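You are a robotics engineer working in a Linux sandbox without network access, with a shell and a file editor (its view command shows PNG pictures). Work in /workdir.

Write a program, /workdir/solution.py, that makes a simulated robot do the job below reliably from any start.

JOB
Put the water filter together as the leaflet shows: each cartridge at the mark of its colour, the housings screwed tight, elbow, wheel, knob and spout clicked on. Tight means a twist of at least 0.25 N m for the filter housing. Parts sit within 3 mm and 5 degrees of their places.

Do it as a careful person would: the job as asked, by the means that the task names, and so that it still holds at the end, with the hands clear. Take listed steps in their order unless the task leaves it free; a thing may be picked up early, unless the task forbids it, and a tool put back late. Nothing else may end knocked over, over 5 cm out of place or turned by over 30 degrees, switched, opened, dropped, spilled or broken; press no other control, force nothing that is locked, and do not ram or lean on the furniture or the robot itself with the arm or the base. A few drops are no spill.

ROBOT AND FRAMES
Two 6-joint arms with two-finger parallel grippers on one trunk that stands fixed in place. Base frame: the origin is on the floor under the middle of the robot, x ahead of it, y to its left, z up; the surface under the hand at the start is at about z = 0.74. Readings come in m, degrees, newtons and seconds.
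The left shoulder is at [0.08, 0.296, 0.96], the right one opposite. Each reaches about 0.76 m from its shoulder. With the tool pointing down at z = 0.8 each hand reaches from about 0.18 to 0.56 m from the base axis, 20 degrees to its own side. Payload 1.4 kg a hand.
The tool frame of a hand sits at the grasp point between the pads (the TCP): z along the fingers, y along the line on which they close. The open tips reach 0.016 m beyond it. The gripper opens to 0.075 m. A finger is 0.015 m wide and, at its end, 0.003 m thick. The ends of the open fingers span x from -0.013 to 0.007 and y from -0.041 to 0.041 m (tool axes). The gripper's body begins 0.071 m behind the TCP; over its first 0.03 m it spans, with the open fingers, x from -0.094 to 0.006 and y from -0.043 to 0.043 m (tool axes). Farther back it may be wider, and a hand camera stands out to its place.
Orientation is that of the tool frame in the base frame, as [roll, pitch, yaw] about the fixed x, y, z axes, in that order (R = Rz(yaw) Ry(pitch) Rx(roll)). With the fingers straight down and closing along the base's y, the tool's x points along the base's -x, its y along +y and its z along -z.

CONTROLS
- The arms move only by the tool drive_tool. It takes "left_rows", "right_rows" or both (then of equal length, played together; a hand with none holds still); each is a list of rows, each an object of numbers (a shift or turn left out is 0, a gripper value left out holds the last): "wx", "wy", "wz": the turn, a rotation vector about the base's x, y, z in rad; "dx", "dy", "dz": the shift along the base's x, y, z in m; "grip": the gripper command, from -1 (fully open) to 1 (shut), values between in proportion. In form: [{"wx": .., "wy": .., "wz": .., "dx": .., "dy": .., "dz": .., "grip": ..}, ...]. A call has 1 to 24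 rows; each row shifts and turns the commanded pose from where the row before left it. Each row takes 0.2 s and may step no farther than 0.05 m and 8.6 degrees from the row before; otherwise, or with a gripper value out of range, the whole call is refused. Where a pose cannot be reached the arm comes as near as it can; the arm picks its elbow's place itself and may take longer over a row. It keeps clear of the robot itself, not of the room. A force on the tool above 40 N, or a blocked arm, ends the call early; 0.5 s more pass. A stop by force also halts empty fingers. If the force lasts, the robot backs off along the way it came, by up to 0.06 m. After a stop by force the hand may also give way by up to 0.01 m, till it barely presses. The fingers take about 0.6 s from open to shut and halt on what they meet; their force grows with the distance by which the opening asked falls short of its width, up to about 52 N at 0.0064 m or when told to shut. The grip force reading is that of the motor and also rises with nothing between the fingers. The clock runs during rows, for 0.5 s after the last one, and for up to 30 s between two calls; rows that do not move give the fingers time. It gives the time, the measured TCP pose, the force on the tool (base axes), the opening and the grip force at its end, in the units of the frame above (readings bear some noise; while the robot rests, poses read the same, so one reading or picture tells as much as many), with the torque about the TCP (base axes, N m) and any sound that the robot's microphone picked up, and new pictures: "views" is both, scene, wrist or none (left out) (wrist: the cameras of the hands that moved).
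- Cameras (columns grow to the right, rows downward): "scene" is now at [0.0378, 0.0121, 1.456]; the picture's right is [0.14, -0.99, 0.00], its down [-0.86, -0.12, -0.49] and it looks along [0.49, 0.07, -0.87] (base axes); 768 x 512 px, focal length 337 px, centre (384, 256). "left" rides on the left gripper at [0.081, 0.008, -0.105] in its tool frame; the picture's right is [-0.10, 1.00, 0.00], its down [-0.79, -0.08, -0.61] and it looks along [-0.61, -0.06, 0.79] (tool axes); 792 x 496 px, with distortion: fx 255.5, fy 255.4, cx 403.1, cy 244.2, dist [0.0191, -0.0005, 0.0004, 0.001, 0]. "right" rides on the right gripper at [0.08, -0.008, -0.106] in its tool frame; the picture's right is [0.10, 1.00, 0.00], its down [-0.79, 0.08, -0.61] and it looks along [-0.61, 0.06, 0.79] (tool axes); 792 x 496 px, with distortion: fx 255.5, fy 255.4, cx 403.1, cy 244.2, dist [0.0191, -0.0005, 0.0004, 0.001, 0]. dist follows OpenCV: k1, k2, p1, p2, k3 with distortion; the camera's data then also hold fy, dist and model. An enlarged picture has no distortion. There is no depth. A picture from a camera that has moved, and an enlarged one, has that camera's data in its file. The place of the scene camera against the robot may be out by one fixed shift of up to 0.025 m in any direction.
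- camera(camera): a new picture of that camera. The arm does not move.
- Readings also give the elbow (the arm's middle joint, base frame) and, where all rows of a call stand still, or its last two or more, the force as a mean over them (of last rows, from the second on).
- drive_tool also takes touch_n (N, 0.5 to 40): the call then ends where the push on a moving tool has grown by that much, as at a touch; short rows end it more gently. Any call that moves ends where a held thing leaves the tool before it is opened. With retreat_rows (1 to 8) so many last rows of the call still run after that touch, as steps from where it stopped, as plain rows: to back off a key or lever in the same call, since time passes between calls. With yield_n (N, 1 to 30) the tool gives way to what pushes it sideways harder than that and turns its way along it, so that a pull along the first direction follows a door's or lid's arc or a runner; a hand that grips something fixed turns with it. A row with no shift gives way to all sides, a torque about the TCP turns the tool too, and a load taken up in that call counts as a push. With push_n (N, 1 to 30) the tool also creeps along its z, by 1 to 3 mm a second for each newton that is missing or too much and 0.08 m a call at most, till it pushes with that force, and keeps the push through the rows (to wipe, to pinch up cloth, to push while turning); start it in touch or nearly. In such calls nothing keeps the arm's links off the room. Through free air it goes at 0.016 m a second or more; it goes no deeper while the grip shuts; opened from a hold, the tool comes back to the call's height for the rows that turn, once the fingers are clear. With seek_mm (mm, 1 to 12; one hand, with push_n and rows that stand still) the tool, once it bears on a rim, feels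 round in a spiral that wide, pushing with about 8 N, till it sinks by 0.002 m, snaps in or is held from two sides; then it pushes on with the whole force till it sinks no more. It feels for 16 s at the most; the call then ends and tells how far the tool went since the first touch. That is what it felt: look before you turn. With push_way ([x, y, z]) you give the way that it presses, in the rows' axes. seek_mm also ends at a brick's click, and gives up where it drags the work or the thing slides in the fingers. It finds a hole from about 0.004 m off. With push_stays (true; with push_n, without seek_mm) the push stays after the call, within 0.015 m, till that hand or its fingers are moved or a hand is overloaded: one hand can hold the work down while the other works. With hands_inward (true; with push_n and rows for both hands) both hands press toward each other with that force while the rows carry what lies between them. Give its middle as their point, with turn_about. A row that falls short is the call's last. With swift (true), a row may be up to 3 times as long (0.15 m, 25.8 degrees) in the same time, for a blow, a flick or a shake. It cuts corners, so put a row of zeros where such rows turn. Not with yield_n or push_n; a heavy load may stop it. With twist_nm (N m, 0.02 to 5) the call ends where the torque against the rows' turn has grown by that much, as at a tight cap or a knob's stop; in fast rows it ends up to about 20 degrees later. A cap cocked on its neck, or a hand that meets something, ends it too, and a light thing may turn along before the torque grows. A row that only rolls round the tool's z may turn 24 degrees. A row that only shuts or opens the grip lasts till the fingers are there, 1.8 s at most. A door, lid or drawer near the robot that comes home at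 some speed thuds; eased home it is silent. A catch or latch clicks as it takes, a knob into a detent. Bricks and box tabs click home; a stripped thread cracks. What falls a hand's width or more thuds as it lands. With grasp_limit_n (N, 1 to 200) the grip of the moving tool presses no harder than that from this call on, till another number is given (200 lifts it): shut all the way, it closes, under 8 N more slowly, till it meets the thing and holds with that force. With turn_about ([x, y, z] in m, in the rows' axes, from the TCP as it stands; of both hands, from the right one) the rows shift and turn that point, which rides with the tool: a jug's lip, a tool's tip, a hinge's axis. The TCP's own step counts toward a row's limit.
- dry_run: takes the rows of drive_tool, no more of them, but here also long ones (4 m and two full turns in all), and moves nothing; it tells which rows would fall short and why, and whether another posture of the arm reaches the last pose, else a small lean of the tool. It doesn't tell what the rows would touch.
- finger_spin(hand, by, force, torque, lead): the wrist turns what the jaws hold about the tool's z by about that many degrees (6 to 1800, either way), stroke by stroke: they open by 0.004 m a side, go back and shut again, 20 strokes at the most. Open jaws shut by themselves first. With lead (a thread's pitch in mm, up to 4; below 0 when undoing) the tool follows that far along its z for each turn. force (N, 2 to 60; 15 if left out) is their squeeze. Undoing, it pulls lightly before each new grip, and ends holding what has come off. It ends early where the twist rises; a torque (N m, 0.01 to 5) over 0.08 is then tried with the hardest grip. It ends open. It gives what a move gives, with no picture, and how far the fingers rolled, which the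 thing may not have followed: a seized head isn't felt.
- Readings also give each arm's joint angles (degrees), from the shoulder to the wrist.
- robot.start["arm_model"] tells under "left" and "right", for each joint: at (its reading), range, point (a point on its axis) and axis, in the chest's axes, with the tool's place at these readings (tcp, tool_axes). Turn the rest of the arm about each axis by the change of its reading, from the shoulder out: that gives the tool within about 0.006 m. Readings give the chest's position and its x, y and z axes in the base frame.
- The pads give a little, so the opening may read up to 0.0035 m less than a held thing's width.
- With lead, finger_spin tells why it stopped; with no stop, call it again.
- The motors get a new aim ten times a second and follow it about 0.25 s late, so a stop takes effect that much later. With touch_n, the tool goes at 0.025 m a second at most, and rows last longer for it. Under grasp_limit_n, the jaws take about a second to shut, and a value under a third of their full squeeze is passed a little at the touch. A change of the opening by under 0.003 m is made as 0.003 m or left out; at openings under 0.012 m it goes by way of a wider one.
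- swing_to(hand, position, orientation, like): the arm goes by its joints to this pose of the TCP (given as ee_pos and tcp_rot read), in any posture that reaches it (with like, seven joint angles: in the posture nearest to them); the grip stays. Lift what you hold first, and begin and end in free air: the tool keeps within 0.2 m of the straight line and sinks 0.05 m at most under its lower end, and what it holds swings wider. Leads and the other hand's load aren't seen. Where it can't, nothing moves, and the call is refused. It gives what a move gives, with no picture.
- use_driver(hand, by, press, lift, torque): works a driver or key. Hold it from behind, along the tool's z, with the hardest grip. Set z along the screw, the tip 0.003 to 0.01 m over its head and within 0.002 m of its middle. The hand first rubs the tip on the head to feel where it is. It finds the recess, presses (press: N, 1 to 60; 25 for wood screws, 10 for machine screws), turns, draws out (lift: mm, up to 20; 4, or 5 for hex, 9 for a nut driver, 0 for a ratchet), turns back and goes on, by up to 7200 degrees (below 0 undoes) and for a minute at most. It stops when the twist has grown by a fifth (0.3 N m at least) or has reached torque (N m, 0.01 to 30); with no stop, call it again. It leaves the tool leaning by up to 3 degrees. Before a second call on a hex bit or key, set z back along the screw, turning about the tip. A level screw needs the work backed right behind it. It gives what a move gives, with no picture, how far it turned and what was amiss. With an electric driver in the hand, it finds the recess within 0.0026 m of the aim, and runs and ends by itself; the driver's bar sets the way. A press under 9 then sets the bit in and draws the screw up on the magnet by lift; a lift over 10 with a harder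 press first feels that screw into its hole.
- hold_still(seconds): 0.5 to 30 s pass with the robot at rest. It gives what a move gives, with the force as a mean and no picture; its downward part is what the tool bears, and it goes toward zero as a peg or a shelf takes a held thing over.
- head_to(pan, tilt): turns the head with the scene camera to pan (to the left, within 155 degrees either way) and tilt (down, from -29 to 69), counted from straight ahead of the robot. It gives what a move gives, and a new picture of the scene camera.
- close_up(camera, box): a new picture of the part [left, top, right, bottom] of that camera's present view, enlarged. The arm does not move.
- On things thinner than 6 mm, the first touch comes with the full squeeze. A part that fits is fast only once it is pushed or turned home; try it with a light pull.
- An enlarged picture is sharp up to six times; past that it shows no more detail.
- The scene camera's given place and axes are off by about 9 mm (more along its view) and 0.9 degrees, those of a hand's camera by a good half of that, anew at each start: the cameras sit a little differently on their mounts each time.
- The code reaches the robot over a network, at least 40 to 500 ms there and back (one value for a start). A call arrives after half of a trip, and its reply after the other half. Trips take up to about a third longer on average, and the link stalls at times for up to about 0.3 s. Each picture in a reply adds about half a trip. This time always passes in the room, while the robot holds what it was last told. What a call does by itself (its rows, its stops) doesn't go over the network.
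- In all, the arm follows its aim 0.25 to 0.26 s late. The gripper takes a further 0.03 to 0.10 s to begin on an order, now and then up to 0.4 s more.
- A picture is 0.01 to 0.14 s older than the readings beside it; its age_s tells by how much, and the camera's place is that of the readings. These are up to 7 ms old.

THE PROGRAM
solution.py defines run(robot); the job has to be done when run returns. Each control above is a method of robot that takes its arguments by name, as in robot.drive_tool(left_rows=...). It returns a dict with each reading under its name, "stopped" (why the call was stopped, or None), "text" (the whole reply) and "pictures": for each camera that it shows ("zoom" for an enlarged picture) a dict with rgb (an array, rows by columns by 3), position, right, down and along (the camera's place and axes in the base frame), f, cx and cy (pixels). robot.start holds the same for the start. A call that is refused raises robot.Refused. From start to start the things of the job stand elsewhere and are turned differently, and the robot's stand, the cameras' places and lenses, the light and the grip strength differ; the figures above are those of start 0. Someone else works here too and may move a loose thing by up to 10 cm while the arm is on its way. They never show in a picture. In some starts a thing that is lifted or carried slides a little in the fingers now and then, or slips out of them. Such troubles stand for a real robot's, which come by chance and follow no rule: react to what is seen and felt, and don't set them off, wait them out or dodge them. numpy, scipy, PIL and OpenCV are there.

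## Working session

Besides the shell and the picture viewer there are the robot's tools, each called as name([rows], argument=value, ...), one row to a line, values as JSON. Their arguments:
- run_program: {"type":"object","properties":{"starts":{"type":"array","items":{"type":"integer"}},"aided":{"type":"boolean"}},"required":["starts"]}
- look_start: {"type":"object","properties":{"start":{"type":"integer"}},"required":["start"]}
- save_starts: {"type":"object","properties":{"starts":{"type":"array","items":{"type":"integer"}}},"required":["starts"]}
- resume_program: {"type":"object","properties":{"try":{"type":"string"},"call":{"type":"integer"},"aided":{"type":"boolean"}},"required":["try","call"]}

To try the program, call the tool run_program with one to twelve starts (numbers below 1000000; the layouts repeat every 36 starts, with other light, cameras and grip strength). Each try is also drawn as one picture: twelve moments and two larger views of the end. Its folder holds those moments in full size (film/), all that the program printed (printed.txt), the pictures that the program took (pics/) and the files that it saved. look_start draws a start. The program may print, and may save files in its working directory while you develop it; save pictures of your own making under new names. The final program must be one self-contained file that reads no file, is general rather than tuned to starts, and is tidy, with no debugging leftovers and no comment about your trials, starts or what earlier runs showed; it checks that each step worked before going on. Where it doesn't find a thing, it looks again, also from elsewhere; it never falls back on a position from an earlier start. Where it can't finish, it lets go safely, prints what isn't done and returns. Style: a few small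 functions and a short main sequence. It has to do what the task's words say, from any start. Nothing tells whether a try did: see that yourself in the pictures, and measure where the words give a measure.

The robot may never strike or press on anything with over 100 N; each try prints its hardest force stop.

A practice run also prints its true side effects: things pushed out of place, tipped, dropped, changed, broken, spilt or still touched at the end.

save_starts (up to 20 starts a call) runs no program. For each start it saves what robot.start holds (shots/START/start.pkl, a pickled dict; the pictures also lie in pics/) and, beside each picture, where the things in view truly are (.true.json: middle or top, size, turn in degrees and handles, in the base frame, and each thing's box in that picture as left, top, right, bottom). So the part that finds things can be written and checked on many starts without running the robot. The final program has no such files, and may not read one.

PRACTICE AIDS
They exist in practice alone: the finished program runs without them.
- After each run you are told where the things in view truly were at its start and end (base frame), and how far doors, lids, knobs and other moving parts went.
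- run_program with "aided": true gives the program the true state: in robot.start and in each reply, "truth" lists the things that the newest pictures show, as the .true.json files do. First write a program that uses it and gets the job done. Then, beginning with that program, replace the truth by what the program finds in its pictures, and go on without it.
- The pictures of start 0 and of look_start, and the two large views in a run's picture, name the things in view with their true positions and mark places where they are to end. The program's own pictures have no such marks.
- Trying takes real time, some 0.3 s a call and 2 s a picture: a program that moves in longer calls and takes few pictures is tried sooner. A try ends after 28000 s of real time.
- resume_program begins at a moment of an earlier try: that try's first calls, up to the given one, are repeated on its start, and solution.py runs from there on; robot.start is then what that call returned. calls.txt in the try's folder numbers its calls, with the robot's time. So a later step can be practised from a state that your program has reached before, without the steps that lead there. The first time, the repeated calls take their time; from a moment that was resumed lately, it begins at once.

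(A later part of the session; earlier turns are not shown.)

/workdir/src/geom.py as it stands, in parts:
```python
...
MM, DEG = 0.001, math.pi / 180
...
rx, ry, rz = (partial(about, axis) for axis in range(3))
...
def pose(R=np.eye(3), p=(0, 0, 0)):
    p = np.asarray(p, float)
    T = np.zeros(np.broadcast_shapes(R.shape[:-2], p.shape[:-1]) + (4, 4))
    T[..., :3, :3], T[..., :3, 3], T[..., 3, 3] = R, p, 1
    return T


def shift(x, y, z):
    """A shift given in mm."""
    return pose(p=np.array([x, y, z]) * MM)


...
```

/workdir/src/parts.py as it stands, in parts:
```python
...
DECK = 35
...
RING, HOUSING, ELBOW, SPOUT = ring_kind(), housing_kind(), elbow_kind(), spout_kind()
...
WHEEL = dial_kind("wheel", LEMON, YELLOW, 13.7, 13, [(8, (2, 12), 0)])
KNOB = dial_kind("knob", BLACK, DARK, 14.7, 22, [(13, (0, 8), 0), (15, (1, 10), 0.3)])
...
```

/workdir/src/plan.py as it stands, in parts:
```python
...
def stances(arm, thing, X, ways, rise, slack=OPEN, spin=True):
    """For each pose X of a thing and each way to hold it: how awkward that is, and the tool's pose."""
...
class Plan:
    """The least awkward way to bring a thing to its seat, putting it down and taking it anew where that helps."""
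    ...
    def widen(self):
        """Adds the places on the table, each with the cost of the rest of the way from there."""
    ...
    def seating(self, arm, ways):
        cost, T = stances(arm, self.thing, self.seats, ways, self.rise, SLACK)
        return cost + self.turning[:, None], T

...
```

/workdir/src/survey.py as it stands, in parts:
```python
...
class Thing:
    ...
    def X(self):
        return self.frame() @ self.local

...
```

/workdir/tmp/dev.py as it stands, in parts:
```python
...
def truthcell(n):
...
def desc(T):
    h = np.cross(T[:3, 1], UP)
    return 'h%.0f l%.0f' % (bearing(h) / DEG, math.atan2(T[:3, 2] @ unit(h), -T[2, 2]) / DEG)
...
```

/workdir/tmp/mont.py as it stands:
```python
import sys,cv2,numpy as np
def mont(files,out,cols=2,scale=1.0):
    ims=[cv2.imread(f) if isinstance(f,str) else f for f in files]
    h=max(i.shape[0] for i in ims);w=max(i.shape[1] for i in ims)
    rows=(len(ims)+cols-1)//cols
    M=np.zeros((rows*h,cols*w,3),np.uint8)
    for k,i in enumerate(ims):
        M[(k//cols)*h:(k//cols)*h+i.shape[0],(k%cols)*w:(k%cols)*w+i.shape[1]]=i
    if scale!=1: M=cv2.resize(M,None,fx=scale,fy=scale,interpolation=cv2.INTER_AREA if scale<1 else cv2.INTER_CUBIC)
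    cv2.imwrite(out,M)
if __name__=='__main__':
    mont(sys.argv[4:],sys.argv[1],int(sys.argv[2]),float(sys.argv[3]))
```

```bash
cd /workdir; cat src/geom.py; cat exp/devhooks.py; cat tmp/t18.py; cat tmp/lg.sh
```

```text
import copy
import itertools
import math
from contextlib import suppress
from functools import partial

import cv2
import numpy as np
from scipy.optimize import least_squares
from scipy.spatial import ConvexHull
from scipy.spatial.transform import Rotation

# ---------------------------------------------------------------- geometry (most of it also takes stacks)

UP = np.array([0.0, 0.0, 1.0])
MM, DEG = 0.001, math.pi / 180
TABLE = 0.74
inv = np.linalg.inv


def norm(v):
    return np.linalg.norm(v, axis=-1)


def unit(v):
    v = np.asarray(v, float)
    return v / (norm(v)[..., None] + 1e-12)


def about(axis, angle):
    angle, i, j = np.asarray(angle, float), (axis + 1) % 3, (axis + 2) % 3
    R = np.zeros(angle.shape + (3, 3))
    R[..., axis, axis] = 1
    R[..., i, i] = R[..., j, j] = np.cos(angle)
    R[..., j, i], R[..., i, j] = np.sin(angle), -np.sin(angle)
    return R


rx, ry, rz = (partial(about, axis) for axis in range(3))


def rot(w):
    return cv2.Rodrigues(np.asarray(w, float))[0]


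def rotvec(R):
    return Rotation.from_matrix(R).as_rotvec()


def pose(R=np.eye(3), p=(0, 0, 0)):
    p = np.asarray(p, float)
    T = np.zeros(np.broadcast_shapes(R.shape[:-2], p.shape[:-1]) + (4, 4))
    T[..., :3, :3], T[..., :3, 3], T[..., 3, 3] = R, p, 1
    return T


def shift(x, y, z):
    """A shift given in mm."""
    return pose(p=np.array([x, y, z]) * MM)


def raised(T, height):
    return pose(p=UP * height) @ T


def upright(T):
    """Pose T without its tilt."""
    return pose(rz(bearing(T[:3, 0])), T[:3, 3])


def apply(T, points):
    points = np.asarray(points, float)
    return points @ T[..., :3, :3].swapaxes(-1, -2) + (T[..., :3, 3] if points.ndim == 1 else T[..., None, :3, 3])


def nudged(T, step, pivot):
    """T shifted by step[:3] and turned by step[3:] about the pivot."""
    R = rot(step[3:])
    return pose(R, pivot + step[:3] - R @ pivot) @ T


def step_between(A, B, pivot):
    """The step with which nudged() takes A to B."""
    D = B @ inv(A)
    moved = np.einsum("...ij,...j->...i", D[..., :3, :3], pivot) + D[..., :3, 3]
    return np.concatenate([moved - pivot, rotvec(D[..., :3, :3])], -1)


def wrap(a):
    return (a + math.pi) % (2 * math.pi) - math.pi


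def bearing(v):
    return np.arctan2(v[..., 1], v[..., 0])


def angle_between(a, b):
    return math.atan2(norm(np.cross(a, b)), np.dot(a, b))


def turn_onto(a, b):
    """The shortest rotation that takes direction a to direction b."""
    return rot(unit(np.cross(a, b) + 1e-9) * angle_between(a, b))


def circle(count):
    return np.arange(count) * 2 * math.pi / count


def tool_axes(heading, lean=0.0):
    """Fingers down and closing level, their tips leaning towards the heading, away from the camera."""
    return rz(heading) @ ry(-np.asarray(lean)) @ np.diag([-1.0, 1.0, -1.0])


# ---------------------------------------------------------------- arm kinematics

SIDE = {"left": 1, "right": -1}
FOOT = {hand: np.array([0.06, 0.3 * side, 0.96]) for hand, side in SIDE.items()}
UPPER, FORE, FORE_BEND = 0.264, math.hypot(0.245, 0.06), math.atan2(0.06, 0.245)
WRIST, HAND = 0.074, np.array([0.044, 0.0, 0.1663])
TOOL0 = np.array([[0.0, 0, 1], [0, 1, 0], [-1, 0, 0]])
Q_LOW = np.radians([-140, -88, 2, -88, -88, -118])
Q_HIGH = np.radians([140, 118, 175, 88, 88, 118])


def forward(hand, q):
    """The tool's pose, and a point and the axis of each joint."""
    q = np.moveaxis(q, -1, 0)
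    A = rz(q[0])
    shoulder = FOOT[hand] + 0.02 * A[..., 0]
    elbow = shoulder + UPPER * (A @ ry(q[1]))[..., 2]
    B = A @ ry(q[1] + q[2] - math.pi / 2)
    wrist = elbow + B @ [0.245, 0, 0.06]
    C = B @ ry(q[3])
    cross = wrist + WRIST * C[..., 0]
    R = C @ rz(q[4]) @ rx(q[5]) @ TOOL0
    points = np.stack([shoulder - 0.02 * A[..., 0], shoulder, elbow, wrist, cross, cross], -2)
    axes = np.stack([A[..., 2], A[..., 1], A[..., 1], A[..., 1], C[..., 2], R[..., 2]], -2)
    return pose(R, cross + R @ HAND), points, axes


def inverse(hand, T):
    """Joint angles for a tool pose, elbow up; beyond the arm's length the elbow comes out straight."""
    R = T[..., :3, :3]
    w = T[..., :3, 3] - R @ HAND - FOOT[hand]
    heading = bearing(w)
    M = rz(-heading) @ R @ TOOL0.T
    pitch = np.arctan2(-M[..., 2, 0], M[..., 0, 0])
    r = norm(w[..., :2]) - 0.02 - WRIST * np.cos(pitch)
    z = w[..., 2] + WRIST * np.sin(pitch)
    bend = np.arccos(((r * r + z * z - UPPER ** 2 - FORE ** 2) / (2 * UPPER * FORE)).clip(-1, 1))
    shoulder = np.arctan2(r, z) - np.arctan2(FORE * np.sin(bend), UPPER + FORE * np.cos(bend))
    elbow = bend + FORE_BEND
    return np.stack([heading, shoulder, elbow, wrap(pitch - shoulder - elbow + math.pi / 2),
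                     np.arcsin(M[..., 1, 0].clip(-1, 1)), np.arctan2(-M[..., 1, 2], M[..., 1, 1])], -1)


def margin(q):
    """How far (rad) the nearest joint is from its stop, or the elbow from straight."""
    return np.minimum(np.minimum(q - Q_LOW, Q_HIGH - q).min(-1), (q[..., 2] - FORE_BEND) * 0.5 - 0.12)


def torques(hand, q, force, point):
    """The joint torques that exert a force at a point of the tool."""
    T, points, axes = forward(hand, q)
    return (np.cross(apply(T, point)[..., None, :] - points, force) * axes).sum(-1)


def pose_of(reading, hand):
    R = Rotation.from_euler("xyz", reading[hand + "_tcp_rot"], degrees=True).as_matrix()
    return pose(R, reading[hand + "_ee_pos"])


# ---- dev hooks
import sys, time, pickle, traceback
np.set_printoptions(precision=2, suppress=True, linewidth=220)
LOG, FITS, DEV = [], [], dict(n=0, draw=True, t=0.0, truth={})
_log = open('log.txt', 'w')
def say(*a):
    print('[%d %.0fs]' % (len(LOG), DEV['t']), *a, file=_log, flush=True)
def true_turn():
    t = DEV.get('yaws', {})
    return 'TRUE %s' % {k[-5:]: round((t[k] - t['filter base'] + 180) % 360 - 180, 1) for k in t if k[-5:] in ('elbow', 'spout') and 'filter base' in t}
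def desc(T):
    h = np.cross(T[:3, 1], UP)
    return 'h%.0f l%.0f' % (bearing(h) / DEG, math.atan2(T[:3, 2] @ unit(h), -T[2, 2]) / DEG)
def state(arm, thing, seat, tag=''):
    X = inv(thing.cell.base.X) @ thing.X
    say(tag, 'off', (X - seat)[:3, 3] / MM, 'tilt', rotvec(X[:3, :3] @ seat[:3, :3].T) / DEG, 'F', arm.force, 'M', arm.torque, 'w %.1f' % (arm.width / MM))
def snap(eye, points, name, border=0.03):
    v = eye.zoom(np.atleast_2d(points), border, 0.1 * MM); cv2.imwrite('f%04d_%s.jpg' % (len(LOG), name), v.rgb[:, :, ::-1]); return v
def snap_whole(*eyes):
    DEV['setbacks'] = DEV.get('setbacks', 0) + 1
    for eye in eyes: cv2.imwrite('f%04d_whole_%s.jpg' % (len(LOG), eye.name), eye.whole().rgb[:, :, ::-1])
def checkpoint(cell, todo, i):
    meta = lambda p: {**p, 'rgb': p['rgb'].shape}
    owner = lambda t: None if t.carrier is None else 'base'
    st = dict(things=[(t.local, owner(t)) for t in cell.things], fast=[t.fast for t in cell.things], todo=todo, i=i, outline=cell.outline, order=[cell.things.index(c) for c in cell.cartridges],
              arms=[(a.errors, a.sightings, a.aim, a.mount, meta(a.picture)) for a in cell.arms], head=(cell.head.mount, meta(cell.head.picture)), n=len(LOG), t=DEV['t'])
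    pickle.dump(st, open('ck%02d.pkl' % i, 'wb')); say('checkpoint', i, 'call', len(LOG))
def resume(robot):
    if not robot.start['time_s']: return None, None, 0
    st = pickle.load(open('/workdir/resume.pkl', 'rb')); assert abs(st['t'] - robot.start['time_s']) < 0.5, (st['t'], robot.start['time_s'])
    full = lambda p: {**p, 'rgb': np.zeros(p['rgb'], np.uint8)}
    robot.start = dict(robot.start, pictures=dict(left=full(st['arms'][0][4]), right=full(st['arms'][1][4]), scene=full(st['head'][1])))
    cell = Cell(robot); cell.outline = st['outline']; cell.head.mount, cell.head.level_known = st['head'][0], True
    for a, x in zip(cell.arms, st['arms']): a.errors, a.sightings, a.aim, a.mount = x[:4]
    for t, (local, owner) in zip(cell.things, st['things']): t.local, t.carrier = local, cell.base if owner else None
    for t, f in zip(cell.things, st['fast']): t.fast = f
    cell.cartridges = [cell.things[k] for k in st['order']]; LOG.extend([None] * st['n']); DEV['t'] = st['t']
    return cell, st['todo'], st['i']
def start_no():
    import os, re
    say(os.getcwd()); return int(re.findall(r'\d+', os.getcwd())[-1])
def ready(robot, arms=(0, 1)):
    cell = Cell(robot); d = DEV['draw']; DEV['draw'] = False
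    for arm in cell.arms: park(arm, (Shape(box((150, 900), (-800, 800), (0, 920))), np.eye(4)))
    survey(cell)
    for i in arms: calibrate(cell.arms[i]); park(cell.arms[i])
    dumpcell('ready.pkl'); DEV['draw'] = d; return cell
class Recorder:
    def __init__(s, r):
        s._r, s.start, s.Refused = r, r.start, r.Refused; s._truth(r.start)
    def _truth(s, r):
        t = r.get('truth')
        if t:
            DEV['truth'] = t
            for x in (t['things'] if isinstance(t, dict) else t): DEV.setdefault('yaws', {})[x['name']] = x.get('yaw')
    def __getattr__(s, name):
        def call(**k):
            r = getattr(s._r, name)(**k)
            LOG.append((name, k, {a: b for a, b in r.items() if a != 'pictures'}))
            DEV['t'] = r.get('time_s') or DEV['t']; s._truth(r)
            extra = [k for k in r if not k.startswith(('left', 'right', 'chest', 'head')) and k not in ('stops so far', 'stopped', 'text', 'time_s', 'pictures', 'truth')]
            if name not in ('camera','close_up','head_to') and (r.get('stopped') or extra): say('  !!', name, r.get('stopped'), {k: r[k] for k in extra if not k.startswith('stopped')})
            return r
        return call
def overlay(view, shape, X, name):
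    im = view.rgb[:, :, ::-1].copy()
    t = Trace(view, shape, X, X[:3, 3], gap=5); o, c = t.match(2)
    for uv, oo, cc in zip(t.uv, o, c):
        cv2.circle(im, tuple((uv * 8).round().astype(int)), 8, (0, 255, 0) if abs(oo) < 1.3 and cc > .3 else (0, 0, 255), -1, cv2.LINE_AA, 3)
    cv2.putText(im, name, (5, 20), 0, .7, (0, 255, 255), 2)
    cv2.imwrite('f%04d_%s.jpg' % (len(LOG), name.split()[0]), im)
_Fit = Fit.__init__
def _fit(self, shape, guess, views, pivot, spread, rough=True):
    _Fit(self, shape, guess, views, pivot, spread, rough)
    self.shape, self.views, self.guess = shape, views, guess
Fit.__init__ = _fit
def report(fit, name):
    if fit is None: return say(name, 'no fit')
    s = step_between(fit.guess, fit.X, fit.pivot)
    say('  fit', name, 'share %.2f n %d' % (fit.share, fit.count), 'at', fit.X[:3, 3] / MM, 'step', s[:3] / MM, s[3:] / DEG, 'sd', np.sqrt(np.diag(fit.covariance))[:3] / MM)
    if DEV.get('keep'): FITS.append((name, [(v.picture, v.T) for v in fit.views], fit.X, fit.share))
    if DEV['draw'] and not (name.startswith('strayed') and fit.share > 0.6): overlay(fit.views[0], fit.shape, fit.X, '%s %.2f' % (name.replace(' ', '_'), fit.share))
_find = Cell.find
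def _find2(self, thing, eye, view):
    t = time.process_time(); fit = _find(self, thing, eye, view); report(fit, 'find ' + thing.kind.name); return fit
Cell.find = _find2
_sight = Arm.sight
def _sight2(self, fit, *a, **k):
    _sight(self, fit, *a, **k); report(fit, 'sight ' + self.name)
Arm.sight = _sight2
_cfit = Cell.fit
def _cfit2(self, thing, *a, **k):
    fit = _cfit(self, thing, *a, **k)
    if sys._getframe(1).f_code.co_name not in ('<genexpr>', '<listcomp>', 'find'): report(fit, sys._getframe(1).f_code.co_name + ' ' + thing.kind.name)
    return fit
Cell.fit = _cfit2
_cinit = Cell.__init__
def _cinit2(self, robot):
    _cinit(self, robot); DEV['cell'] = self
Cell.__init__ = _cinit2
def dumpcell(name='cell.pkl'):
    c = DEV['cell']
    pickle.dump(([(t.kind.name, None if t.local is None else t.X) for t in c.things], [(a.errors, a.q, a.width, a.mount) for a in c.arms], c.outline), open(name, 'wb'))
_run = run
def run(robot):
    try: _run(Recorder(robot))
    except Exception:
        say(traceback.format_exc()); print(traceback.format_exc()[-600:])
    if 'cell' in DEV: dumpcell()
    if FITS: pickle.dump(FITS, open('fits.pkl', 'wb'))
    pickle.dump(LOG, open('log.pkl', 'wb')); say('cpu', time.process_time())
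exec(open('/workdir/tmp/dev.py').read())
only=os.environ.get('ONLY','')
for n in map(int,sys.argv[1:]):
    cell=truthcell(n);out=[];t0=time.time()
    flip=cell.base.X[1,0]>0;necks=[shift(x,0,DECK) for x in NECKS];o=necks[::-1] if flip else necks
    S=[(r,raised(s,.0215),4) for r,s in zip(cell.rings,necks)]+[(c,s,24) for c,s in list(zip(cell.cartridges,necks))[::1 if flip else -1]]+[(h,raised(s,.012),80) for h,s in zip(cell.housings,o)]
    S+=[(cell.elbow,shift(-170,28,DECK)@pose(rz(math.pi)),14),(cell.wheel,shift(-170,-28,DECK),8),(cell.knob,shift(160,-28,DECK),12),(cell.spout,shift(160,30,DECK)@pose(rz(-math.pi/2)),22)]
    for th,seat,rise in S:
        if th.local is None: continue
        txt=th.kind.name[:5]+':';t1=time.time()
        if not only or th.kind.name[:5] in only:
          p=Plan(th,seat,rise*MM+0.012)
          try:
            for k in range(5):
                arm,way,T=p.take();txt+=f' {arm.name[0]} '+desc(T)
                th.put(T@inv(way.T));th.carrier=arm;th.local=inv(T)@th.local;arm.held=th;arm.way=way
                final,X=p.bring(arm);txt+='>'+desc(X@inv(th.local))
                arm.held=None;th.put(X)
                if final:break
            if th.kind is HOUSING:
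                arm,way,a=stroke(th,CAP_GRIPS,-120*DEG);txt+=' S %s %s %.0f'%(arm.name[0],desc(th.X@way.T),a/DEG)
            elif not th.kind.round:
                A=swivels(th,seat);yaw=bearing((inv(cell.base.X@seat)@th.X)[:3,0]);left=-min(A,key=lambda a:abs(wrap(a-yaw))+0.01*abs(a))
                while abs(left)>0.1:
                    arm,way,a=stroke(th,SWIVEL_GRIPS,left);txt+=' S %s %s @%.0f %.0f'%(arm.name[0],desc(th.X@way.T),way.at[0]/MM,a/DEG);left-=a;th.put(th.X@pose(rz(a)))
                if th.kind is SPOUT:
                    arm,way=best_hold(th,th.kind.grips);txt+=' P %s %s @%.0f'%(arm.name[0],desc(th.X@way.T),way.at[2]/MM)
                    arm=min(cell.arms, key=lambda arm: norm(FOOT[arm.name] - th.middle));txt+=' L%d'%len(lookouts(arm,apply(th.X,SPOUT.corners),3,cell.chance))
          except Setback as e: txt+=' FAIL '+str(e)[:18]
          out.append(txt+' %.0fs'%(time.time()-t1))
        th.put(cell.base.X@seat@(shift(0,0,-8) if th.kind is HOUSING else shift(0,0,-21.5) if th.kind is RING else np.eye(4)),cell.base)
    print(n,cell.base.X[:2,3],'%.0f'%(bearing(cell.base.X[:3,0])/DEG),' | '.join(out),flush=True)
#!/bin/bash
grep -v "fit \(find\|sight\)" /workdir/runs/$1/log.txt | cut -c1-${W:-200}
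```

```bash
cd /workdir; for s in 260 255 256; do echo == $s; cat runs/031_start$s/printed.txt | tail -5; W=200 tmp/lg.sh 031_start$s | tail -8; ls runs/031_start$s | head -20; tail -3 runs/031_start$s/calls.txt | cut -c1-200; done
```

```text
== 260
[91 115s]   fit strayed housing share 0.74 n 252 at [ 372.71 -313.92  768.83] step [0.11 0.01 0.09] [ 0.02 -0.01  0.01] sd [0.32 0.37 0.72]
[92 115s]   fit strayed white cartridge share 1.00 n 111 at [537.49 386.05 740.57] step [-0.17 -0.24  0.28] [-0.12  0.12  0.01] sd [0.73 0.59 0.92]
[93 115s]   fit strayed black cartridge share 0.91 n 114 at [521.39 449.75 739.51] step [ 0.17  0.07 -0.03] [ 0.01 -0.02 -0.  ] sd [0.64 0.61 0.9 ]
[94 115s]   fit strayed green cartridge share 0.94 n 113 at [349.77 493.55 740.38] step [ 0.07 -0.08  0.11] [-0.02 -0.    0.  ] sd [0.4  0.65 0.89]
[95 115s]   fit strayed wheel share 0.95 n 57 at [312.41 310.83 739.98] step [0.11 0.   0.02] [0.02 0.01 0.01] sd [0.39 0.45 0.97]
[96 115s]   fit strayed knob share 0.88 n 73 at [ 257.84 -172.68  739.82] step [0.09 0.   0.02] [0.   0.06 0.  ] sd [0.32 0.28 0.97]
[97 115s]   fit strayed spout share 0.83 n 148 at [ 650.26 -150.88  742.87] step [ 0.27 -0.06  0.03] [ 0.06  0.13 -0.48] sd [0.95 0.34 0.92]
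[98 115s]   fit strayed elbow share 0.89 n 64 at [421.56 511.25 749.56] step [0.12 0.01 0.02] [-0.01 -0.02  0.27] sd [0.52 0.69 0.95]
calls.txt
film
film.png
log.txt
pics
printed.txt
solution.py
96 117.5 s close_up
97 117.7 s close_up
98 117.8 s close_up
== 255
[148 120s]   fit strayed housing share 0.81 n 221 at [ 230.35 -543.21  769.94] step [-0.    0.16  0.25] [-0.01  0.01  0.05] sd [0.22 0.63 0.8 ]
[149 120s]   fit strayed white cartridge share 0.99 n 128 at [397.83 156.14 740.17] step [-0.07  0.01  0.12] [ 0.02 -0.06 -0.01] sd [0.49 0.25 0.93]
[150 120s]   fit strayed black cartridge share 0.92 n 124 at [653.91 310.79 740.68] step [ 0.01  0.1  -0.04] [ 0.02 -0.04 -0.  ] sd [0.82 0.43 0.89]
[151 120s]   fit strayed green cartridge share 0.98 n 130 at [430.75 361.91 741.05] step [-0.14 -0.04  0.17] [ 0.01 -0.   -0.  ] sd [0.51 0.49 0.89]
[152 120s]   fit strayed wheel share 0.85 n 61 at [378.11 262.63 740.18] step [-0.07  0.01  0.01] [ 0.   -0.03  0.  ] sd [0.48 0.4  0.97]
[153 120s]   fit strayed knob share 0.95 n 76 at [ 310.42 -241.42  739.78] step [ 0.03  0.03 -0.01] [-0.05  0.01 -0.01] sd [0.38 0.36 0.96]
[154 120s]   fit strayed spout share 0.82 n 148 at [ 595.8  -381.66  744.02] step [ 0.44  0.12 -0.09] [ 0.07 -0.23  0.53] sd [0.83 0.62 0.92]
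[155 120s]   fit strayed elbow share 0.94 n 94 at [417.01 304.72 749.41] step [-0.03  0.04  0.03] [ 0.01 -0.04 -0.01] sd [0.53 0.42 0.96]
calls.txt
f0098_whole_left.jpg
f0099_whole_right.jpg
f0100_whole_scene.jpg
f0117_whole_left.jpg
f0118_whole_right.jpg
f0119_whole_scene.jpg
f0136_whole_left.jpg
f0137_whole_right.jpg
f0138_whole_scene.jpg
film
film.png
log.txt
pics
printed.txt
solution.py
153 189.4 s close_up
154 189.7 s close_up
155 190.0 s close_up
== 256
[111 140s]   fit strayed housing share 0.77 n 217 at [ 320.19 -288.49  768.52] step [ 0.06 -0.01  0.06] [ 0.   -0.07 -0.04] sd [0.32 0.36 0.81]
[112 140s]   fit strayed white cartridge share 0.92 n 107 at [468.54 425.3  739.99] step [ 0.   -0.13  0.18] [-0.05 -0.02 -0.02] sd [0.68 0.69 0.93]
[113 140s]   fit strayed black cartridge share 0.87 n 109 at [367.47 491.71 739.79] step [ 0.08 -0.01  0.08] [-0.02 -0.    0.  ] sd [0.44 0.67 0.9 ]
[114 140s]   fit strayed green cartridge share 0.95 n 98 at [370.76 566.98 740.02] step [ 0.09 -0.02  0.06] [ 0.01 -0.01 -0.  ] sd [0.43 0.76 0.88]
[115 140s]   fit strayed wheel share 0.94 n 52 at [325.69 370.87 739.94] step [ 0.1   0.01 -0.01] [ 0.03 -0.01  0.01] sd [0.42 0.54 0.97]
[116 140s]   fit strayed knob share 0.94 n 69 at [286.79 -66.86 740.09] step [ 1.77 -0.01  0.05] [ 0.01 -0.08 -0.  ] sd [0.37 0.2  0.98]
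[117 140s]   fit strayed spout share 0.84 n 135 at [ 514.49 -188.27  744.28] step [ 0.33 -0.15 -0.04] [ 0.04 -0.07 -0.04] sd [0.78 0.39 0.93]
[118 140s]   fit strayed elbow share 0.76 n 71 at [354.93 252.46 749.47] step [ 0.03 -0.02  0.08] [ 0.02 -0.01 -0.  ] sd [0.44 0.41 0.97]
calls.txt
film
film.png
log.txt
pics
printed.txt
solution.py
116 143.5 s close_up
117 143.8 s close_up
118 144.0 s close_up
```

```bash
cd /workdir; (time ONLY=elbow python tmp/t18.py 5 17 21 25 14 23) 2>&1 | cut -c1-250; W=200 tmp/lg.sh 031_start273 | grep -v "  fit" | head -30
```

```text
5 [ 0.59 -0.  ] -75 elbow: FAIL the elbow is out o 13s
17 [ 0.63 -0.01] -81 elbow: FAIL the elbow is out o 12s
21 [0.55 0.16] -94 elbow: FAIL the elbow is out o 13s
25 [0.52 0.13] -83 elbow: FAIL the elbow is out o 13s
14 [0.55 0.04] -96 elbow: FAIL the elbow is out o 13s
23 [0.48 0.04] -84 elbow: FAIL the elbow is out o 13s

real	1m18.084s
user	1m50.889s
sys	0m8.473s
[3 12s] gone [] [] ['base', 'leaflet', 'seal rest', 'spout block', 'ring', 'ring', 'ring', 'housing', 'housing', 'housing', 'white cartridge', 'black cartridge', 'green cartridge', 'wheel', 'knob', 's
[82 150s] === STEP 9 elbow
[98 150s] SETBACK Setback('the elbow is out of reach') ['persist', 'mount', 'plug', 'fetch', 'take', 'take']
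[117 150s] SETBACK Setback('the elbow is out of reach') ['persist', 'mount', 'plug', 'fetch', 'take', 'take']
[136 150s] SETBACK Setback('the elbow is out of reach') ['persist', 'mount', 'plug', 'fetch', 'take', 'take']
[155 150s] SETBACK Setback('the elbow is out of reach') ['persist', 'mount', 'plug', 'fetch', 'take', 'take']
[174 150s] SETBACK Setback('the elbow is out of reach') ['persist', 'mount', 'plug', 'fetch', 'take', 'take']
[193 150s] SETBACK Setback('the elbow is out of reach') ['persist', 'mount', 'plug', 'fetch', 'take', 'take']
[212 150s] SETBACK Setback('the elbow is out of reach') ['persist', 'mount', 'plug', 'fetch', 'take', 'take']
[215 150s] === STEP 12 spout
[231 150s] take spout left h-46 l58 [ 0.  0. 54.]
[239 397s] gripped spout 16.6 err [ 0.32  0.47 -0.3 ]
[242 402s] bring True h-18 l60 [0.56 0.   0.77]
[247 408s]    down 50 [ 0.5  -1.34 53.41] [-2.1  1.2 -0.1]
[248 409s]    down 47 [ 2.72 -0.29 53.13] [-1.9  1.9  0.2]
[249 411s]    down 44 [ 0.46  0.75 48.96] [0.1 0.3 0.1]
[250 412s]    down 41 [-0.52  0.08 45.97] [ 0.   0.2 -0.2]
[251 413s]    down 38 [ 0.36  1.01 42.88] [-2.8  2.   0.9]
[252 414s]    down 35 [-0.1  -0.   39.58] [-0.5 -0.8 -0.2]
[253 415s]    down 32 [ 0.28 -0.04 37.29] [ 0.1 -0.6 -0.3]
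[254 416s]    down 29 [ 0.19 -0.42 34.79] [ 0.4  0.4 -0.4]
[255 417s]    down 26 [ 0.57 -0.44 32.  ] [ 0.  -0.3  1.7]
[256 418s]    down 23 [-0.51 -0.63 29.21] [ 1.7 -1.  -0.8]
[257 420s]    down 20 [-0.21  0.17 24.83] [ 0.4  0.6 -0.3]
[258 421s]    down 17 [ 0.29  0.39 22.43] [0.4 0.5 0.7]
[259 422s]    down 14 [ 0.76  0.2  20.85] [ 1.1  0.  -0.4]
[260 423s]    down 11 [ 1.33 -1.16 19.35] [-1.   1.1  0.3]
[261 424s]    down 8 [ 1.45 -0.96 14.26] [ 0.5 -0.6  0.3]
[262 425s]    down 5 [ 1.53 -1.   12.27] [ 0.  -0.4  0. ]
[263 426s]    down 2 [ 1.16 -0.97  9.27] [ 0.9 -0.6  0.8]
```

```bash
cd /workdir; cat tmp/dev.py | head -70; diff src_bak4/parts.py src/parts.py
```

```text
import json,pickle,glob,sys,time,os
for f in ('geom','vision','parts','arm','survey','plan','work','job'):
    if os.path.exists(f'/workdir/src/{f}.py'): exec(compile(open(f'/workdir/src/{f}.py').read(),f,'exec'))
sys.path.insert(0,'/workdir/tmp')
from mont import mont
np.set_printoptions(precision=2,suppress=True,linewidth=200)
def loadpic(f):
    p=json.load(open(f.replace('.png','.json')));p['rgb']=cv2.imread(f)[:,:,::-1].copy();return p
def loadview(f):
    p=loadpic(f);return View(p,camera_pose(p))
def draw(view,shape,X,im=None,k=1):
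    t=Trace(view,shape,X,X[:3,3],gap=5)
    if im is None:
        im=view.rgb[:,:,::-1].copy()
        if k!=1: im=cv2.resize(im,None,fx=k,fy=k,interpolation=cv2.INTER_CUBIC)
    o,c=t.match(2)
    for uv,oo,cc in zip(t.uv,o,c):
        cv2.circle(im,tuple((((uv+0.5)*k-0.5)*8).round().astype(int)),8,(0,255,0) if abs(oo)<1.3 and cc>.3 else (0,0,255),-1,cv2.LINE_AA,3)
    return im
from scipy.spatial import cKDTree
def bundle(maker,D,keys,views,Xs,iters=8,spread=doubt(8,2.5),reaches=None,guess=None,sig=2.0):
    D=dict(D);Xs=list(Xs);guess=guess or list(Xs)
    for it in range(iters):
        reach=(reaches or [12,10,8,6,4,3,2,2,2,2,2,2])[it]
        S=maker(D);Ss=[maker({**D,k:D[k]+0.01}) for k in keys]
        H=np.eye(len(keys))/sig**2;g=np.zeros(len(keys));keep=[];res=[]
        for i,v in enumerate(views):
            piv=Xs[i][:3,3]
            t=Trace(v,S,Xs[i],piv);o,c=t.match(reach)
            Jd=np.zeros((len(o),len(keys)))
            for j,s in enumerate(Ss):
                t2=Trace(v,s,Xs[i],piv)
                d,ix=cKDTree(np.c_[t2.points,t2.normal*1e-3]).query(np.c_[t.points,t.normal*1e-3])
                Jd[:,j]=np.where(d<1e-4,((t2.uv[ix]-t.uv)*t.normal).sum(1)/0.01,0)
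            w=c/(1+(o/(0.5*reach))**2)**2
            P=np.linalg.inv(spread@spread.T)
            A=t.J.T@(t.J*w[:,None])+P;Bm=t.J.T@(Jd*w[:,None]);b=t.J.T@(w*o)-P@step_between(guess[i],Xs[i],piv)
            Ai=np.linalg.inv(A)
            H+=Jd.T@(Jd*w[:,None])-Bm.T@Ai@Bm;g+=Jd.T@(w*o)-Bm.T@Ai@b
            keep.append((Ai,Bm,b,piv));res.append(np.mean((abs(o)<1)&(c>.3)))
        dd=np.linalg.solve(H,g)
        for j,k in enumerate(keys):D[k]+=dd[j]
        for i,(Ai,Bm,b,piv) in enumerate(keep): Xs[i]=nudged(Xs[i],Ai@(b-Bm@dd),piv)
    sd=np.sqrt(np.diag(np.linalg.inv(H)))
    print('share',np.array(res));print(', '.join('%s=%.2f(%.2f)'%(k,D[k],s) for k,s in zip(keys,sd)))
    return D,Xs
class Fake:
    def __init__(s,n): s.start=pickle.load(open(f'/workdir/shots/{n}/start.pkl','rb'))
def fakecell(n,run=None):
    cell=Cell(Fake(n))
    if run:
        th,ar=pickle.load(open(f'/workdir/runs/{run}/cell.pkl','rb'))[:2]
        for t,(_,X) in zip(cell.things,th): t.local=X
    for arm in cell.arms:
        arm.q=arm.aim=arm.joints(pose(tool_axes(1.4*SIDE[arm.name]),(0.12,0.58*SIDE[arm.name],1.0)))
    return cell

def truthcell(n):
    cell=fakecell(n);th={}
    for c in ('scene','left','right'):
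        for t in json.load(open(f'/workdir/shots/{n}/pics/000_{c}.true.json'))['things']: th[(t['name'],tuple(t['centre']))]=t
    names={'filter base':[cell.base],'sealing ring':list(cell.rings),'sediment cartridge':cell.cartridges[:1],'carbon cartridge':cell.cartridges[1:2],'mineral cartridge':cell.cartridges[2:],
      'filter housing':list(cell.housings),'inlet elbow':[cell.elbow],'month wheel':[cell.wheel],'flow knob':[cell.knob],'swan neck spout':[cell.spout],'seal rest':[cell.rest],'spout block':[cell.block],'water filter leaflet':[cell.leaflet]}
    for (name,c),t in th.items():
        x=names[name].pop(0);k=x.kind;yaw=t['yaw']*DEG;c=np.array(c)
        if k is SPOUT:
            d=rz(yaw-math.pi/2)[:,0];x.local=pose(rz(yaw-math.pi/2),(c-0.0415*d)*[1,1,0]+UP*TABLE)@shift(-1.3,0,4)@pose(ry(4*DEG));continue
        if k is LEAFLET: x.local=pose(rz(yaw),c*[1,1,0]+UP*TABLE)@shift(0,-96,0);continue
        if t['tilt']>45 and k is ELBOW:
            lie=k.lies[1];assert lie[2,1]<-.9;R=rz(yaw+math.pi)
10c10
< UPRIGHT, INVERTED, ON_SIDE, ON_OTHER_SIDE = rx(np.radians([0, 180, 90, -90]))
---
> UPRIGHT, INVERTED, ON_SIDE = rx(np.radians([0, 180, 90]))
46a47,51
> def on_flanks(along_x, along_z):
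>     """The two ways in which a flat thing lies, sloping by so much along its x and z as it gets thinner."""
>     return [rx(side * math.pi / 2) @ turn_onto(np.array([along_x, side, along_z]), np.array([0, side, 0])) for side in (1, -1)]
> 
> 
128a134
>     lies = on_flanks(-0.08, 0)
130c136
<              for lie in (ON_SIDE, ON_OTHER_SIDE) for h in (0, 180) for lean in (0, 15, 30, 45)]
---
>              for lie in lies for h in (0, 180) for lean in (0, 15, 30, 45)]
132c138
<     return Kind("elbow", shape, GREY, dots, (ON_SIDE, ON_OTHER_SIDE, UPRIGHT), ways)
---
>     return Kind("elbow", shape, GREY, dots, (*lies, UPRIGHT), ways)
138,139c144
<     arch = [np.array([40 - 40 * math.cos(a), 0, 126 + 40 * math.sin(a)]) for a in np.radians(range(0, 181, 30))]
<     arch.append(np.array([80, 0, 110]))
---
>     arch = [*((40, 0, 125.7) - 40 * ry(circle(16)[:9])[..., 0]), np.array([80, 0, 111])]
141c146
<         at = pose(turn_onto(UP, b - a), a * MM)
---
>         at = pose(ry(math.atan2(*(b - a)[::2])), a * MM)
146,148c151,153
<     ways += grips((0, 0, 88), (-3, 3), 8, (72, 85), range(0, 360, 15), cost=1)
<     ways += grips((0, 0, 88), (0, 10), 8, (72, 85), (90, -90), cost=1.3)
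<     return Kind("spout", shape, GREY, np.r_[hoop(9, 50, 60), hoop(4, 85, 110), arch + lattice(0, 4.5, 0), arch - lattice(0, 4.5, 0)], (ON_SIDE, ON_OTHER_SIDE), ways)
---
>     ways += grips((0, 0, 88), (-3, 3), 8, (72, 85), range(0, 360, 15), cost=1.5)
>     ways += grips((0, 0, 88), (0, 10), 8, (72, 85), (90, -90), cost=1.8)
>     return Kind("spout", shape, GREY, np.r_[hoop(9, 50, 60), hoop(4, 85, 110), arch + lattice(0, 4.5, 0), arch - lattice(0, 4.5, 0)], on_flanks(-0.045, -0.032), ways)
157,163c162,166
< # Ways to hold a part that stands on its seat, in order to turn it there.
< HANDLES = {HOUSING: grips((0, 0, 113.5), (0, 8), 37.4, (20, 30, 40, 50), range(0, 360, 15), play=15),
<            SPOUT: SPOUT.grips + grips((80, 0, 119), (0, 8), 8, (30, 45, 60, 75), range(0, 360, 15), cost=0.3)}
< # Ways to press a part home, where not all will do; a ring is pushed down by a fingertip on either side of its neck.
< PRESSES = {SPOUT: [way for way in SPOUT.grips if way.width > 0.01],
<            RING: [way for turn in range(-45, 46, 15)
<                   for way in grips((0, 0, 4.5), (0, 16), 51, (0, 15, 30), (turn, turn + 180), cost=abs(turn) / 15, play=0)]}
---
> # Ways to turn a part that stands on its seat, and to push a ring down with a fingertip on either side of its neck.
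> CAP_GRIPS = grips((0, 0, 113.5), (0, 8), 37.4, (20, 30, 40, 50), range(0, 360, 15), play=15)
> SWIVEL_GRIPS = SPOUT.grips + grips((80, 0, 119), (0, 8), 8, (30, 45, 60, 75), range(0, 360, 15), cost=0.3, play=32)
> RING_PUSHES = [way for turn in range(-45, 46, 15)
>                for way in grips((0, 0, 4.5), (0, 16), 51, (0, 15, 30), (turn, turn + 180), cost=abs(turn) / 15, play=0)]
```

```bash
cd /workdir; cat > tmp/t70.py <<'E'
exec(open('/workdir/tmp/dev.py').read())
n=int(sys.argv[1]);cell=truthcell(n)
for t in cell.things:
    if t.kind.grips and t is not cell.elbow and t.kind not in (SPOUT,WHEEL,KNOB): t.local=None
th=cell.elbow;seat=shift(-170,28,DECK)@pose(rz(math.pi));p=Plan(th,seat,.026);W=ELBOW.grips
print(th.X)
p.widen()
print(len(p.places))
for arm in cell.arms:
    c=stances(arm,th,th.X[None],W,.05)[0][0];s=p.seating(arm,W)[0].min(0)
    for i,w in enumerate(W):
        h=p.handling[arm][:,i];up=p.places[:,2,2]>.9
        if min(c[i],s[i],h.min())<99:print(arm.name,i,w.at/MM,w.width/MM,desc(w.T),'pick %.1f seat %.1f'%(c[i],s[i]),'lying %.1f upright %.1f'%(h[~up].min(),h[up].min()))
E
python tmp/t70.py 21
```

```text
[[-0.51  0.04 -0.86  0.53]
 [ 0.85 -0.07 -0.52  0.5 ]
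 [-0.08 -1.    0.    0.75]
 [ 0.    0.    0.    1.  ]]
864
left 3 [ 7.25  0.   25.  ] 33.5 h90 l-42 pick inf seat inf lying inf upright 1.8
left 4 [ 7.25  0.   25.  ] 33.5 h90 l-30 pick inf seat inf lying inf upright 0.7
left 5 [ 7.25  0.   25.  ] 33.5 h90 l-15 pick inf seat inf lying inf upright 0.3
left 6 [ 7.25  0.   25.  ] 33.5 h90 l0 pick inf seat inf lying inf upright 0.3
left 7 [ 7.25  0.   25.  ] 33.5 h90 l15 pick inf seat inf lying inf upright 0.2
left 8 [ 7.25  0.   25.  ] 33.5 h90 l30 pick inf seat inf lying inf upright 0.2
left 9 [ 7.25  0.   25.  ] 33.5 h90 l45 pick inf seat inf lying inf upright 0.3
left 10 [ 7.25  0.   25.  ] 33.5 h90 l55 pick inf seat inf lying inf upright 3.2
left 11 [ 7.25  0.   25.  ] 33.5 h90 l62 pick inf seat inf lying 5.2 upright inf
left 17 [ 7.25  0.   25.  ] 33.5 h-90 l-42 pick inf seat inf lying inf upright 1.8
left 18 [ 7.25  0.   25.  ] 33.5 h-90 l-30 pick inf seat inf lying inf upright 0.7
left 19 [ 7.25  0.   25.  ] 33.5 h-90 l-15 pick inf seat inf lying inf upright 0.3
left 20 [ 7.25  0.   25.  ] 33.5 h-90 l0 pick inf seat inf lying inf upright 0.3
left 21 [ 7.25  0.   25.  ] 33.5 h-90 l15 pick inf seat 1.4 lying inf upright 0.2
left 22 [ 7.25  0.   25.  ] 33.5 h-90 l30 pick inf seat 0.4 lying inf upright 0.2
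left 23 [ 7.25  0.   25.  ] 33.5 h-90 l45 pick inf seat 0.4 lying inf upright 0.3
left 24 [ 7.25  0.   25.  ] 33.5 h-90 l55 pick inf seat 0.4 lying inf upright 3.2
left 25 [ 7.25  0.   25.  ] 33.5 h-90 l62 pick inf seat 0.5 lying 5.2 upright inf
left 30 [ 2.  0. 24.] 19.0 h0 l-30 pick inf seat inf lying inf upright 0.7
left 31 [ 2.  0. 24.] 19.0 h0 l-15 pick inf seat inf lying inf upright 0.3
left 32 [ 2.  0. 24.] 19.0 h0 l0 pick inf seat inf lying inf upright 0.3
left 33 [ 2.  0. 24.] 19.0 h0 l15 pick inf seat inf lying inf upright 0.2
left 34 [ 2.  0. 24.] 19.0 h0 l30 pick inf seat inf lying inf upright 0.3
left 35 [ 2.  0. 24.] 19.0 h0 l45 pick inf seat inf lying inf upright 0.4
left 39 [ 2.  0. 24.] 19.0 h180 l-30 pick inf seat inf lying inf upright 0.7
left 40 [ 2.  0. 24.] 19.0 h180 l-15 pick inf seat inf lying inf upright 0.3
left 41 [ 2.  0. 24.] 19.0 h180 l0 pick inf seat inf lying inf upright 0.3
left 42 [ 2.  0. 24.] 19.0 h180 l15 pick inf seat inf lying inf upright 0.2
left 43 [ 2.  0. 24.] 19.0 h180 l30 pick inf seat inf lying inf upright 0.2
left 44 [ 2.  0. 24.] 19.0 h180 l45 pick inf seat inf lying inf upright 0.4
left 46 [ 0.  0. 17.] 34.0 h-133 l90 pick inf seat inf lying 0.4 upright inf
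left 47 [ 0.  0. 17.] 34.0 h-133 l90 pick inf seat inf lying 0.5 upright inf
left 48 [ 0.  0. 17.] 34.0 h-133 l90 pick inf seat inf lying 0.7 upright inf
left 49 [ 0.  0. 17.] 34.0 h-133 l-90 pick inf seat inf lying 0.7 upright inf
left 50 [ 0.  0. 17.] 34.0 h47 l-90 pick inf seat inf lying 0.4 upright inf
left 51 [ 0.  0. 17.] 34.0 h47 l-90 pick inf seat inf lying 0.5 upright inf
left 52 [ 0.  0. 17.] 34.0 h47 l-90 pick inf seat inf lying 0.7 upright inf
left 53 [ 0.  0. 17.] 34.0 h47 l-90 pick inf seat inf lying 0.7 upright inf
left 54 [ 0.  0. 17.] 34.0 h43 l90 pick 1.2 seat inf lying 0.4 upright inf
left 55 [ 0.  0. 17.] 34.0 h43 l90 pick 1.8 seat inf lying 0.5 upright inf
left 56 [ 0.  0. 17.] 34.0 h43 l90 pick inf seat inf lying 0.7 upright inf
left 57 [ 0.  0. 17.] 34.0 h43 l90 pick inf seat inf lying 0.7 upright inf
left 58 [ 0.  0. 17.] 34.0 h-137 l-90 pick 1.6 seat inf lying 0.4 upright inf
left 59 [ 0.  0. 17.] 34.0 h-137 l-90 pick 1.4 seat inf lying 0.5 upright inf
left 60 [ 0.  0. 17.] 34.0 h-137 l-90 pick 1.6 seat inf lying 0.7 upright inf
left 61 [ 0.  0. 17.] 34.0 h-137 l-90 pick 1.8 seat inf lying 0.7 upright inf
right 3 [ 7.25  0.   25.  ] 33.5 h90 l-42 pick inf seat inf lying inf upright 1.7
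right 4 [ 7.25  0.   25.  ] 33.5 h90 l-30 pick inf seat inf lying inf upright 0.6
right 5 [ 7.25  0.   25.  ] 33.5 h90 l-15 pick inf seat inf lying inf upright 0.4
right 6 [ 7.25  0.   25.  ] 33.5 h90 l0 pick inf seat inf lying inf upright 0.2
right 7 [ 7.25  0.   25.  ] 33.5 h90 l15 pick inf seat inf lying inf upright 0.2
right 8 [ 7.25  0.   25.  ] 33.5 h90 l30 pick inf seat inf lying inf upright 0.2
right 9 [ 7.25  0.   25.  ] 33.5 h90 l45 pick inf seat inf lying inf upright 0.3
right 10 [ 7.25  0.   25.  ] 33.5 h90 l55 pick inf seat inf lying inf upright 3.2
right 11 [ 7.25  0.   25.  ] 33.5 h90 l62 pick inf seat inf lying 5.2 upright inf
right 17 [ 7.25  0.   25.  ] 33.5 h-90 l-42 pick inf seat inf lying inf upright 1.7
right 18 [ 7.25  0.   25.  ] 33.5 h-90 l-30 pick inf seat inf lying inf upright 0.6
right 19 [ 7.25  0.   25.  ] 33.5 h-90 l-15 pick inf seat inf lying inf upright 0.4
right 20 [ 7.25  0.   25.  ] 33.5 h-90 l0 pick inf seat inf lying inf upright 0.2
right 21 [ 7.25  0.   25.  ] 33.5 h-90 l15 pick inf seat inf lying inf upright 0.2
right 22 [ 7.25  0.   25.  ] 33.5 h-90 l30 pick inf seat inf lying inf upright 0.2
right 23 [ 7.25  0.   25.  ] 33.5 h-90 l45 pick inf seat inf lying inf upright 0.3
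right 24 [ 7.25  0.   25.  ] 33.5 h-90 l55 pick inf seat inf lying inf upright 3.2
right 25 [ 7.25  0.   25.  ] 33.5 h-90 l62 pick inf seat inf lying 5.2 upright inf
right 30 [ 2.  0. 24.] 19.0 h0 l-30 pick inf seat inf lying inf upright 0.6
right 31 [ 2.  0. 24.] 19.0 h0 l-15 pick inf seat inf lying inf upright 0.4
right 32 [ 2.  0. 24.] 19.0 h0 l0 pick inf seat inf lying inf upright 0.2
right 33 [ 2.  0. 24.] 19.0 h0 l15 pick inf seat inf lying inf upright 0.2
right 34 [ 2.  0. 24.] 19.0 h0 l30 pick inf seat inf lying inf upright 0.2
right 35 [ 2.  0. 24.] 19.0 h0 l45 pick inf seat inf lying inf upright 0.3
right 39 [ 2.  0. 24.] 19.0 h180 l-30 pick inf seat inf lying inf upright 0.7
right 40 [ 2.  0. 24.] 19.0 h180 l-15 pick inf seat inf lying inf upright 0.4
right 41 [ 2.  0. 24.] 19.0 h180 l0 pick inf seat inf lying inf upright 0.2
right 42 [ 2.  0. 24.] 19.0 h180 l15 pick inf seat inf lying inf upright 0.2
right 43 [ 2.  0. 24.] 19.0 h180 l30 pick inf seat inf lying inf upright 0.2
right 44 [ 2.  0. 24.] 19.0 h180 l45 pick inf seat inf lying inf upright 0.3
right 46 [ 0.  0. 17.] 34.0 h-133 l90 pick inf seat inf lying 0.4 upright inf
right 47 [ 0.  0. 17.] 34.0 h-133 l90 pick inf seat inf lying 0.5 upright inf
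right 48 [ 0.  0. 17.] 34.0 h-133 l90 pick inf seat inf lying 0.7 upright inf
right 49 [ 0.  0. 17.] 34.0 h-133 l-90 pick inf seat inf lying 0.7 upright inf
right 50 [ 0.  0. 17.] 34.0 h47 l-90 pick inf seat inf lying 0.4 upright inf
right 51 [ 0.  0. 17.] 34.0 h47 l-90 pick inf seat inf lying 0.5 upright inf
right 52 [ 0.  0. 17.] 34.0 h47 l-90 pick inf seat inf lying 0.7 upright inf
right 53 [ 0.  0. 17.] 34.0 h47 l-90 pick inf seat inf lying 0.7 upright inf
right 54 [ 0.  0. 17.] 34.0 h43 l90 pick inf seat inf lying 0.4 upright inf
right 55 [ 0.  0. 17.] 34.0 h43 l90 pick inf seat inf lying 0.5 upright inf
right 56 [ 0.  0. 17.] 34.0 h43 l90 pick inf seat inf lying 0.7 upright inf
right 57 [ 0.  0. 17.] 34.0 h43 l90 pick inf seat inf lying 0.7 upright inf
right 58 [ 0.  0. 17.] 34.0 h-137 l-90 pick inf seat inf lying 0.4 upright inf
right 59 [ 0.  0. 17.] 34.0 h-137 l-90 pick inf seat inf lying 0.5 upright inf
right 60 [ 0.  0. 17.] 34.0 h-137 l-90 pick inf seat inf lying 0.7 upright inf
right 61 [ 0.  0. 17.] 34.0 h-137 l-90 pick inf seat inf lying 0.7 upright inf
```

```bash
cd /workdir; for s in 216 218 219 220 221 224 217 222; do echo == $s; W=150 tmp/lg.sh 030_start$s | sed -n '/STEP 9 /,/STEP 10/p' | grep -E "take|bring|SETB"; done; sed 's#/workdir/src/#/workdir/src_bak4/#g' tmp/dev.py > tmp/dev4.py; sed 's#tmp/dev.py#tmp/dev4.py#' tmp/t70.py > tmp/t70b.py; python tmp/t70b.py 21 | grep -E "^left (9|10|11|12|23|24|25|26) "
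```

```text
== 216
[880 1330s] take elbow left h90 l0 [ 0.  0. 17.]
[891 1358s] bring False h-30 l-0 [0.37 0.01 0.75]
[911 1385s] take elbow right h59 l48 [ 7.25  0.   25.  ]
[924 1414s] bring False h-60 l-42 [ 0.35 -0.16  0.74]
[941 1441s] take elbow left h-60 l30 [ 7.25  0.   25.  ]
[955 1470s] bring True h-13 l30 [0.59 0.32 0.77]
== 218
[925 1456s] take elbow left h9 l0 [ 0.  0. 17.]
[935 1486s] bring False h-30 l0 [0.33 0.11 0.75]
[952 1507s] take elbow right h60 l48 [ 7.25  0.   25.  ]
[965 1536s] bring False h-60 l-42 [ 0.31 -0.04  0.74]
[982 1566s] take elbow left h-60 l15 [ 7.25  0.   25.  ]
[998 1598s] bring True h5 l15 [0.56 0.3  0.78]
== 219
[845 1482s] take elbow left h79 l1 [ 0.  0. 17.]
[857 1526s] bring False h-90 l-0 [0.5  0.29 0.75]
[877 1558s] take elbow left h-0 l48 [ 7.25  0.   25.  ]
[887 1579s] bring False h120 l-42 [0.39 0.44 0.74]
[905 1609s] take elbow left h33 l45 [ 2.  0. 24.]
[917 1633s] bring True h-90 l45 [0.56 0.11 0.77]
== 220
[930 1244s] take elbow left h-48 l49 [ 7.25  0.   25.  ]
[941 1277s] bring False h-60 l-42 [0.27 0.46 0.74]
[958 1300s] take elbow left h33 l-15 [ 2.  0. 24.]
[968 1316s] bring True h87 l-15 [0.52 0.33 0.77]
== 221
[889 1230s] take elbow left h-34 l44 [ 0.  0. 17.]
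[903 1267s] bring False h-30 l45 [0.49 0.49 0.75]
[921 1287s] take elbow left h61 l48 [ 7.25  0.   25.  ]
[933 1306s] bring False h120 l-42 [0.41 0.48 0.74]
[952 1330s] take elbow left h31 l45 [ 2.  0. 24.]
[965 1350s] bring True h-76 l45 [0.58 0.17 0.77]
== 224
[814 1372s] take elbow left h-96 l-36 [ 7.25  0.   25.  ]
[825 1408s] bring False h-0 l55 [0.44 0.39 0.74]
[842 1437s] take elbow left h-87 l-15 [ 2.  0. 24.]
[856 1462s] bring True h88 l-15 [0.5  0.27 0.77]
== 217
[875 1382s] take elbow left h-62 l-29 [ 7.25  0.   25.  ]
[889 1409s] bring True h8 l61 [ 0.61 -0.05  0.77]
== 222
[828 1089s] take elbow left h-18 l14 [ 0.  0. 17.]
[841 1125s] bring False h0 l15 [0.39 0.34 0.75]
[859 1143s] take elbow left h90 l-28 [ 7.25  0.   25.  ]
[869 1160s] bring True h-5 l62 [ 0.53 -0.16  0.78]
left 9 [ 7.25  0.   25.  ] 33.5 h90 l45 pick inf seat inf lying inf upright 0.3
left 10 [ 7.25  0.   25.  ] 33.5 h90 l55 pick inf seat inf lying 2.4 upright 3.2
left 11 [ 7.25  0.   25.  ] 33.5 h90 l62 pick inf seat inf lying 0.9 upright inf
left 12 [ 7.25  0.   25.  ] 33.5 h90 l75 pick inf seat inf lying 0.7 upright inf
left 23 [ 7.25  0.   25.  ] 33.5 h-90 l45 pick inf seat 0.4 lying inf upright 0.3
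left 24 [ 7.25  0.   25.  ] 33.5 h-90 l55 pick inf seat 0.4 lying 2.4 upright 3.2
left 25 [ 7.25  0.   25.  ] 33.5 h-90 l62 pick inf seat 0.5 lying 0.9 upright inf
left 26 [ 7.25  0.   25.  ] 33.5 h-90 l75 pick inf seat inf lying 0.7 upright inf
```

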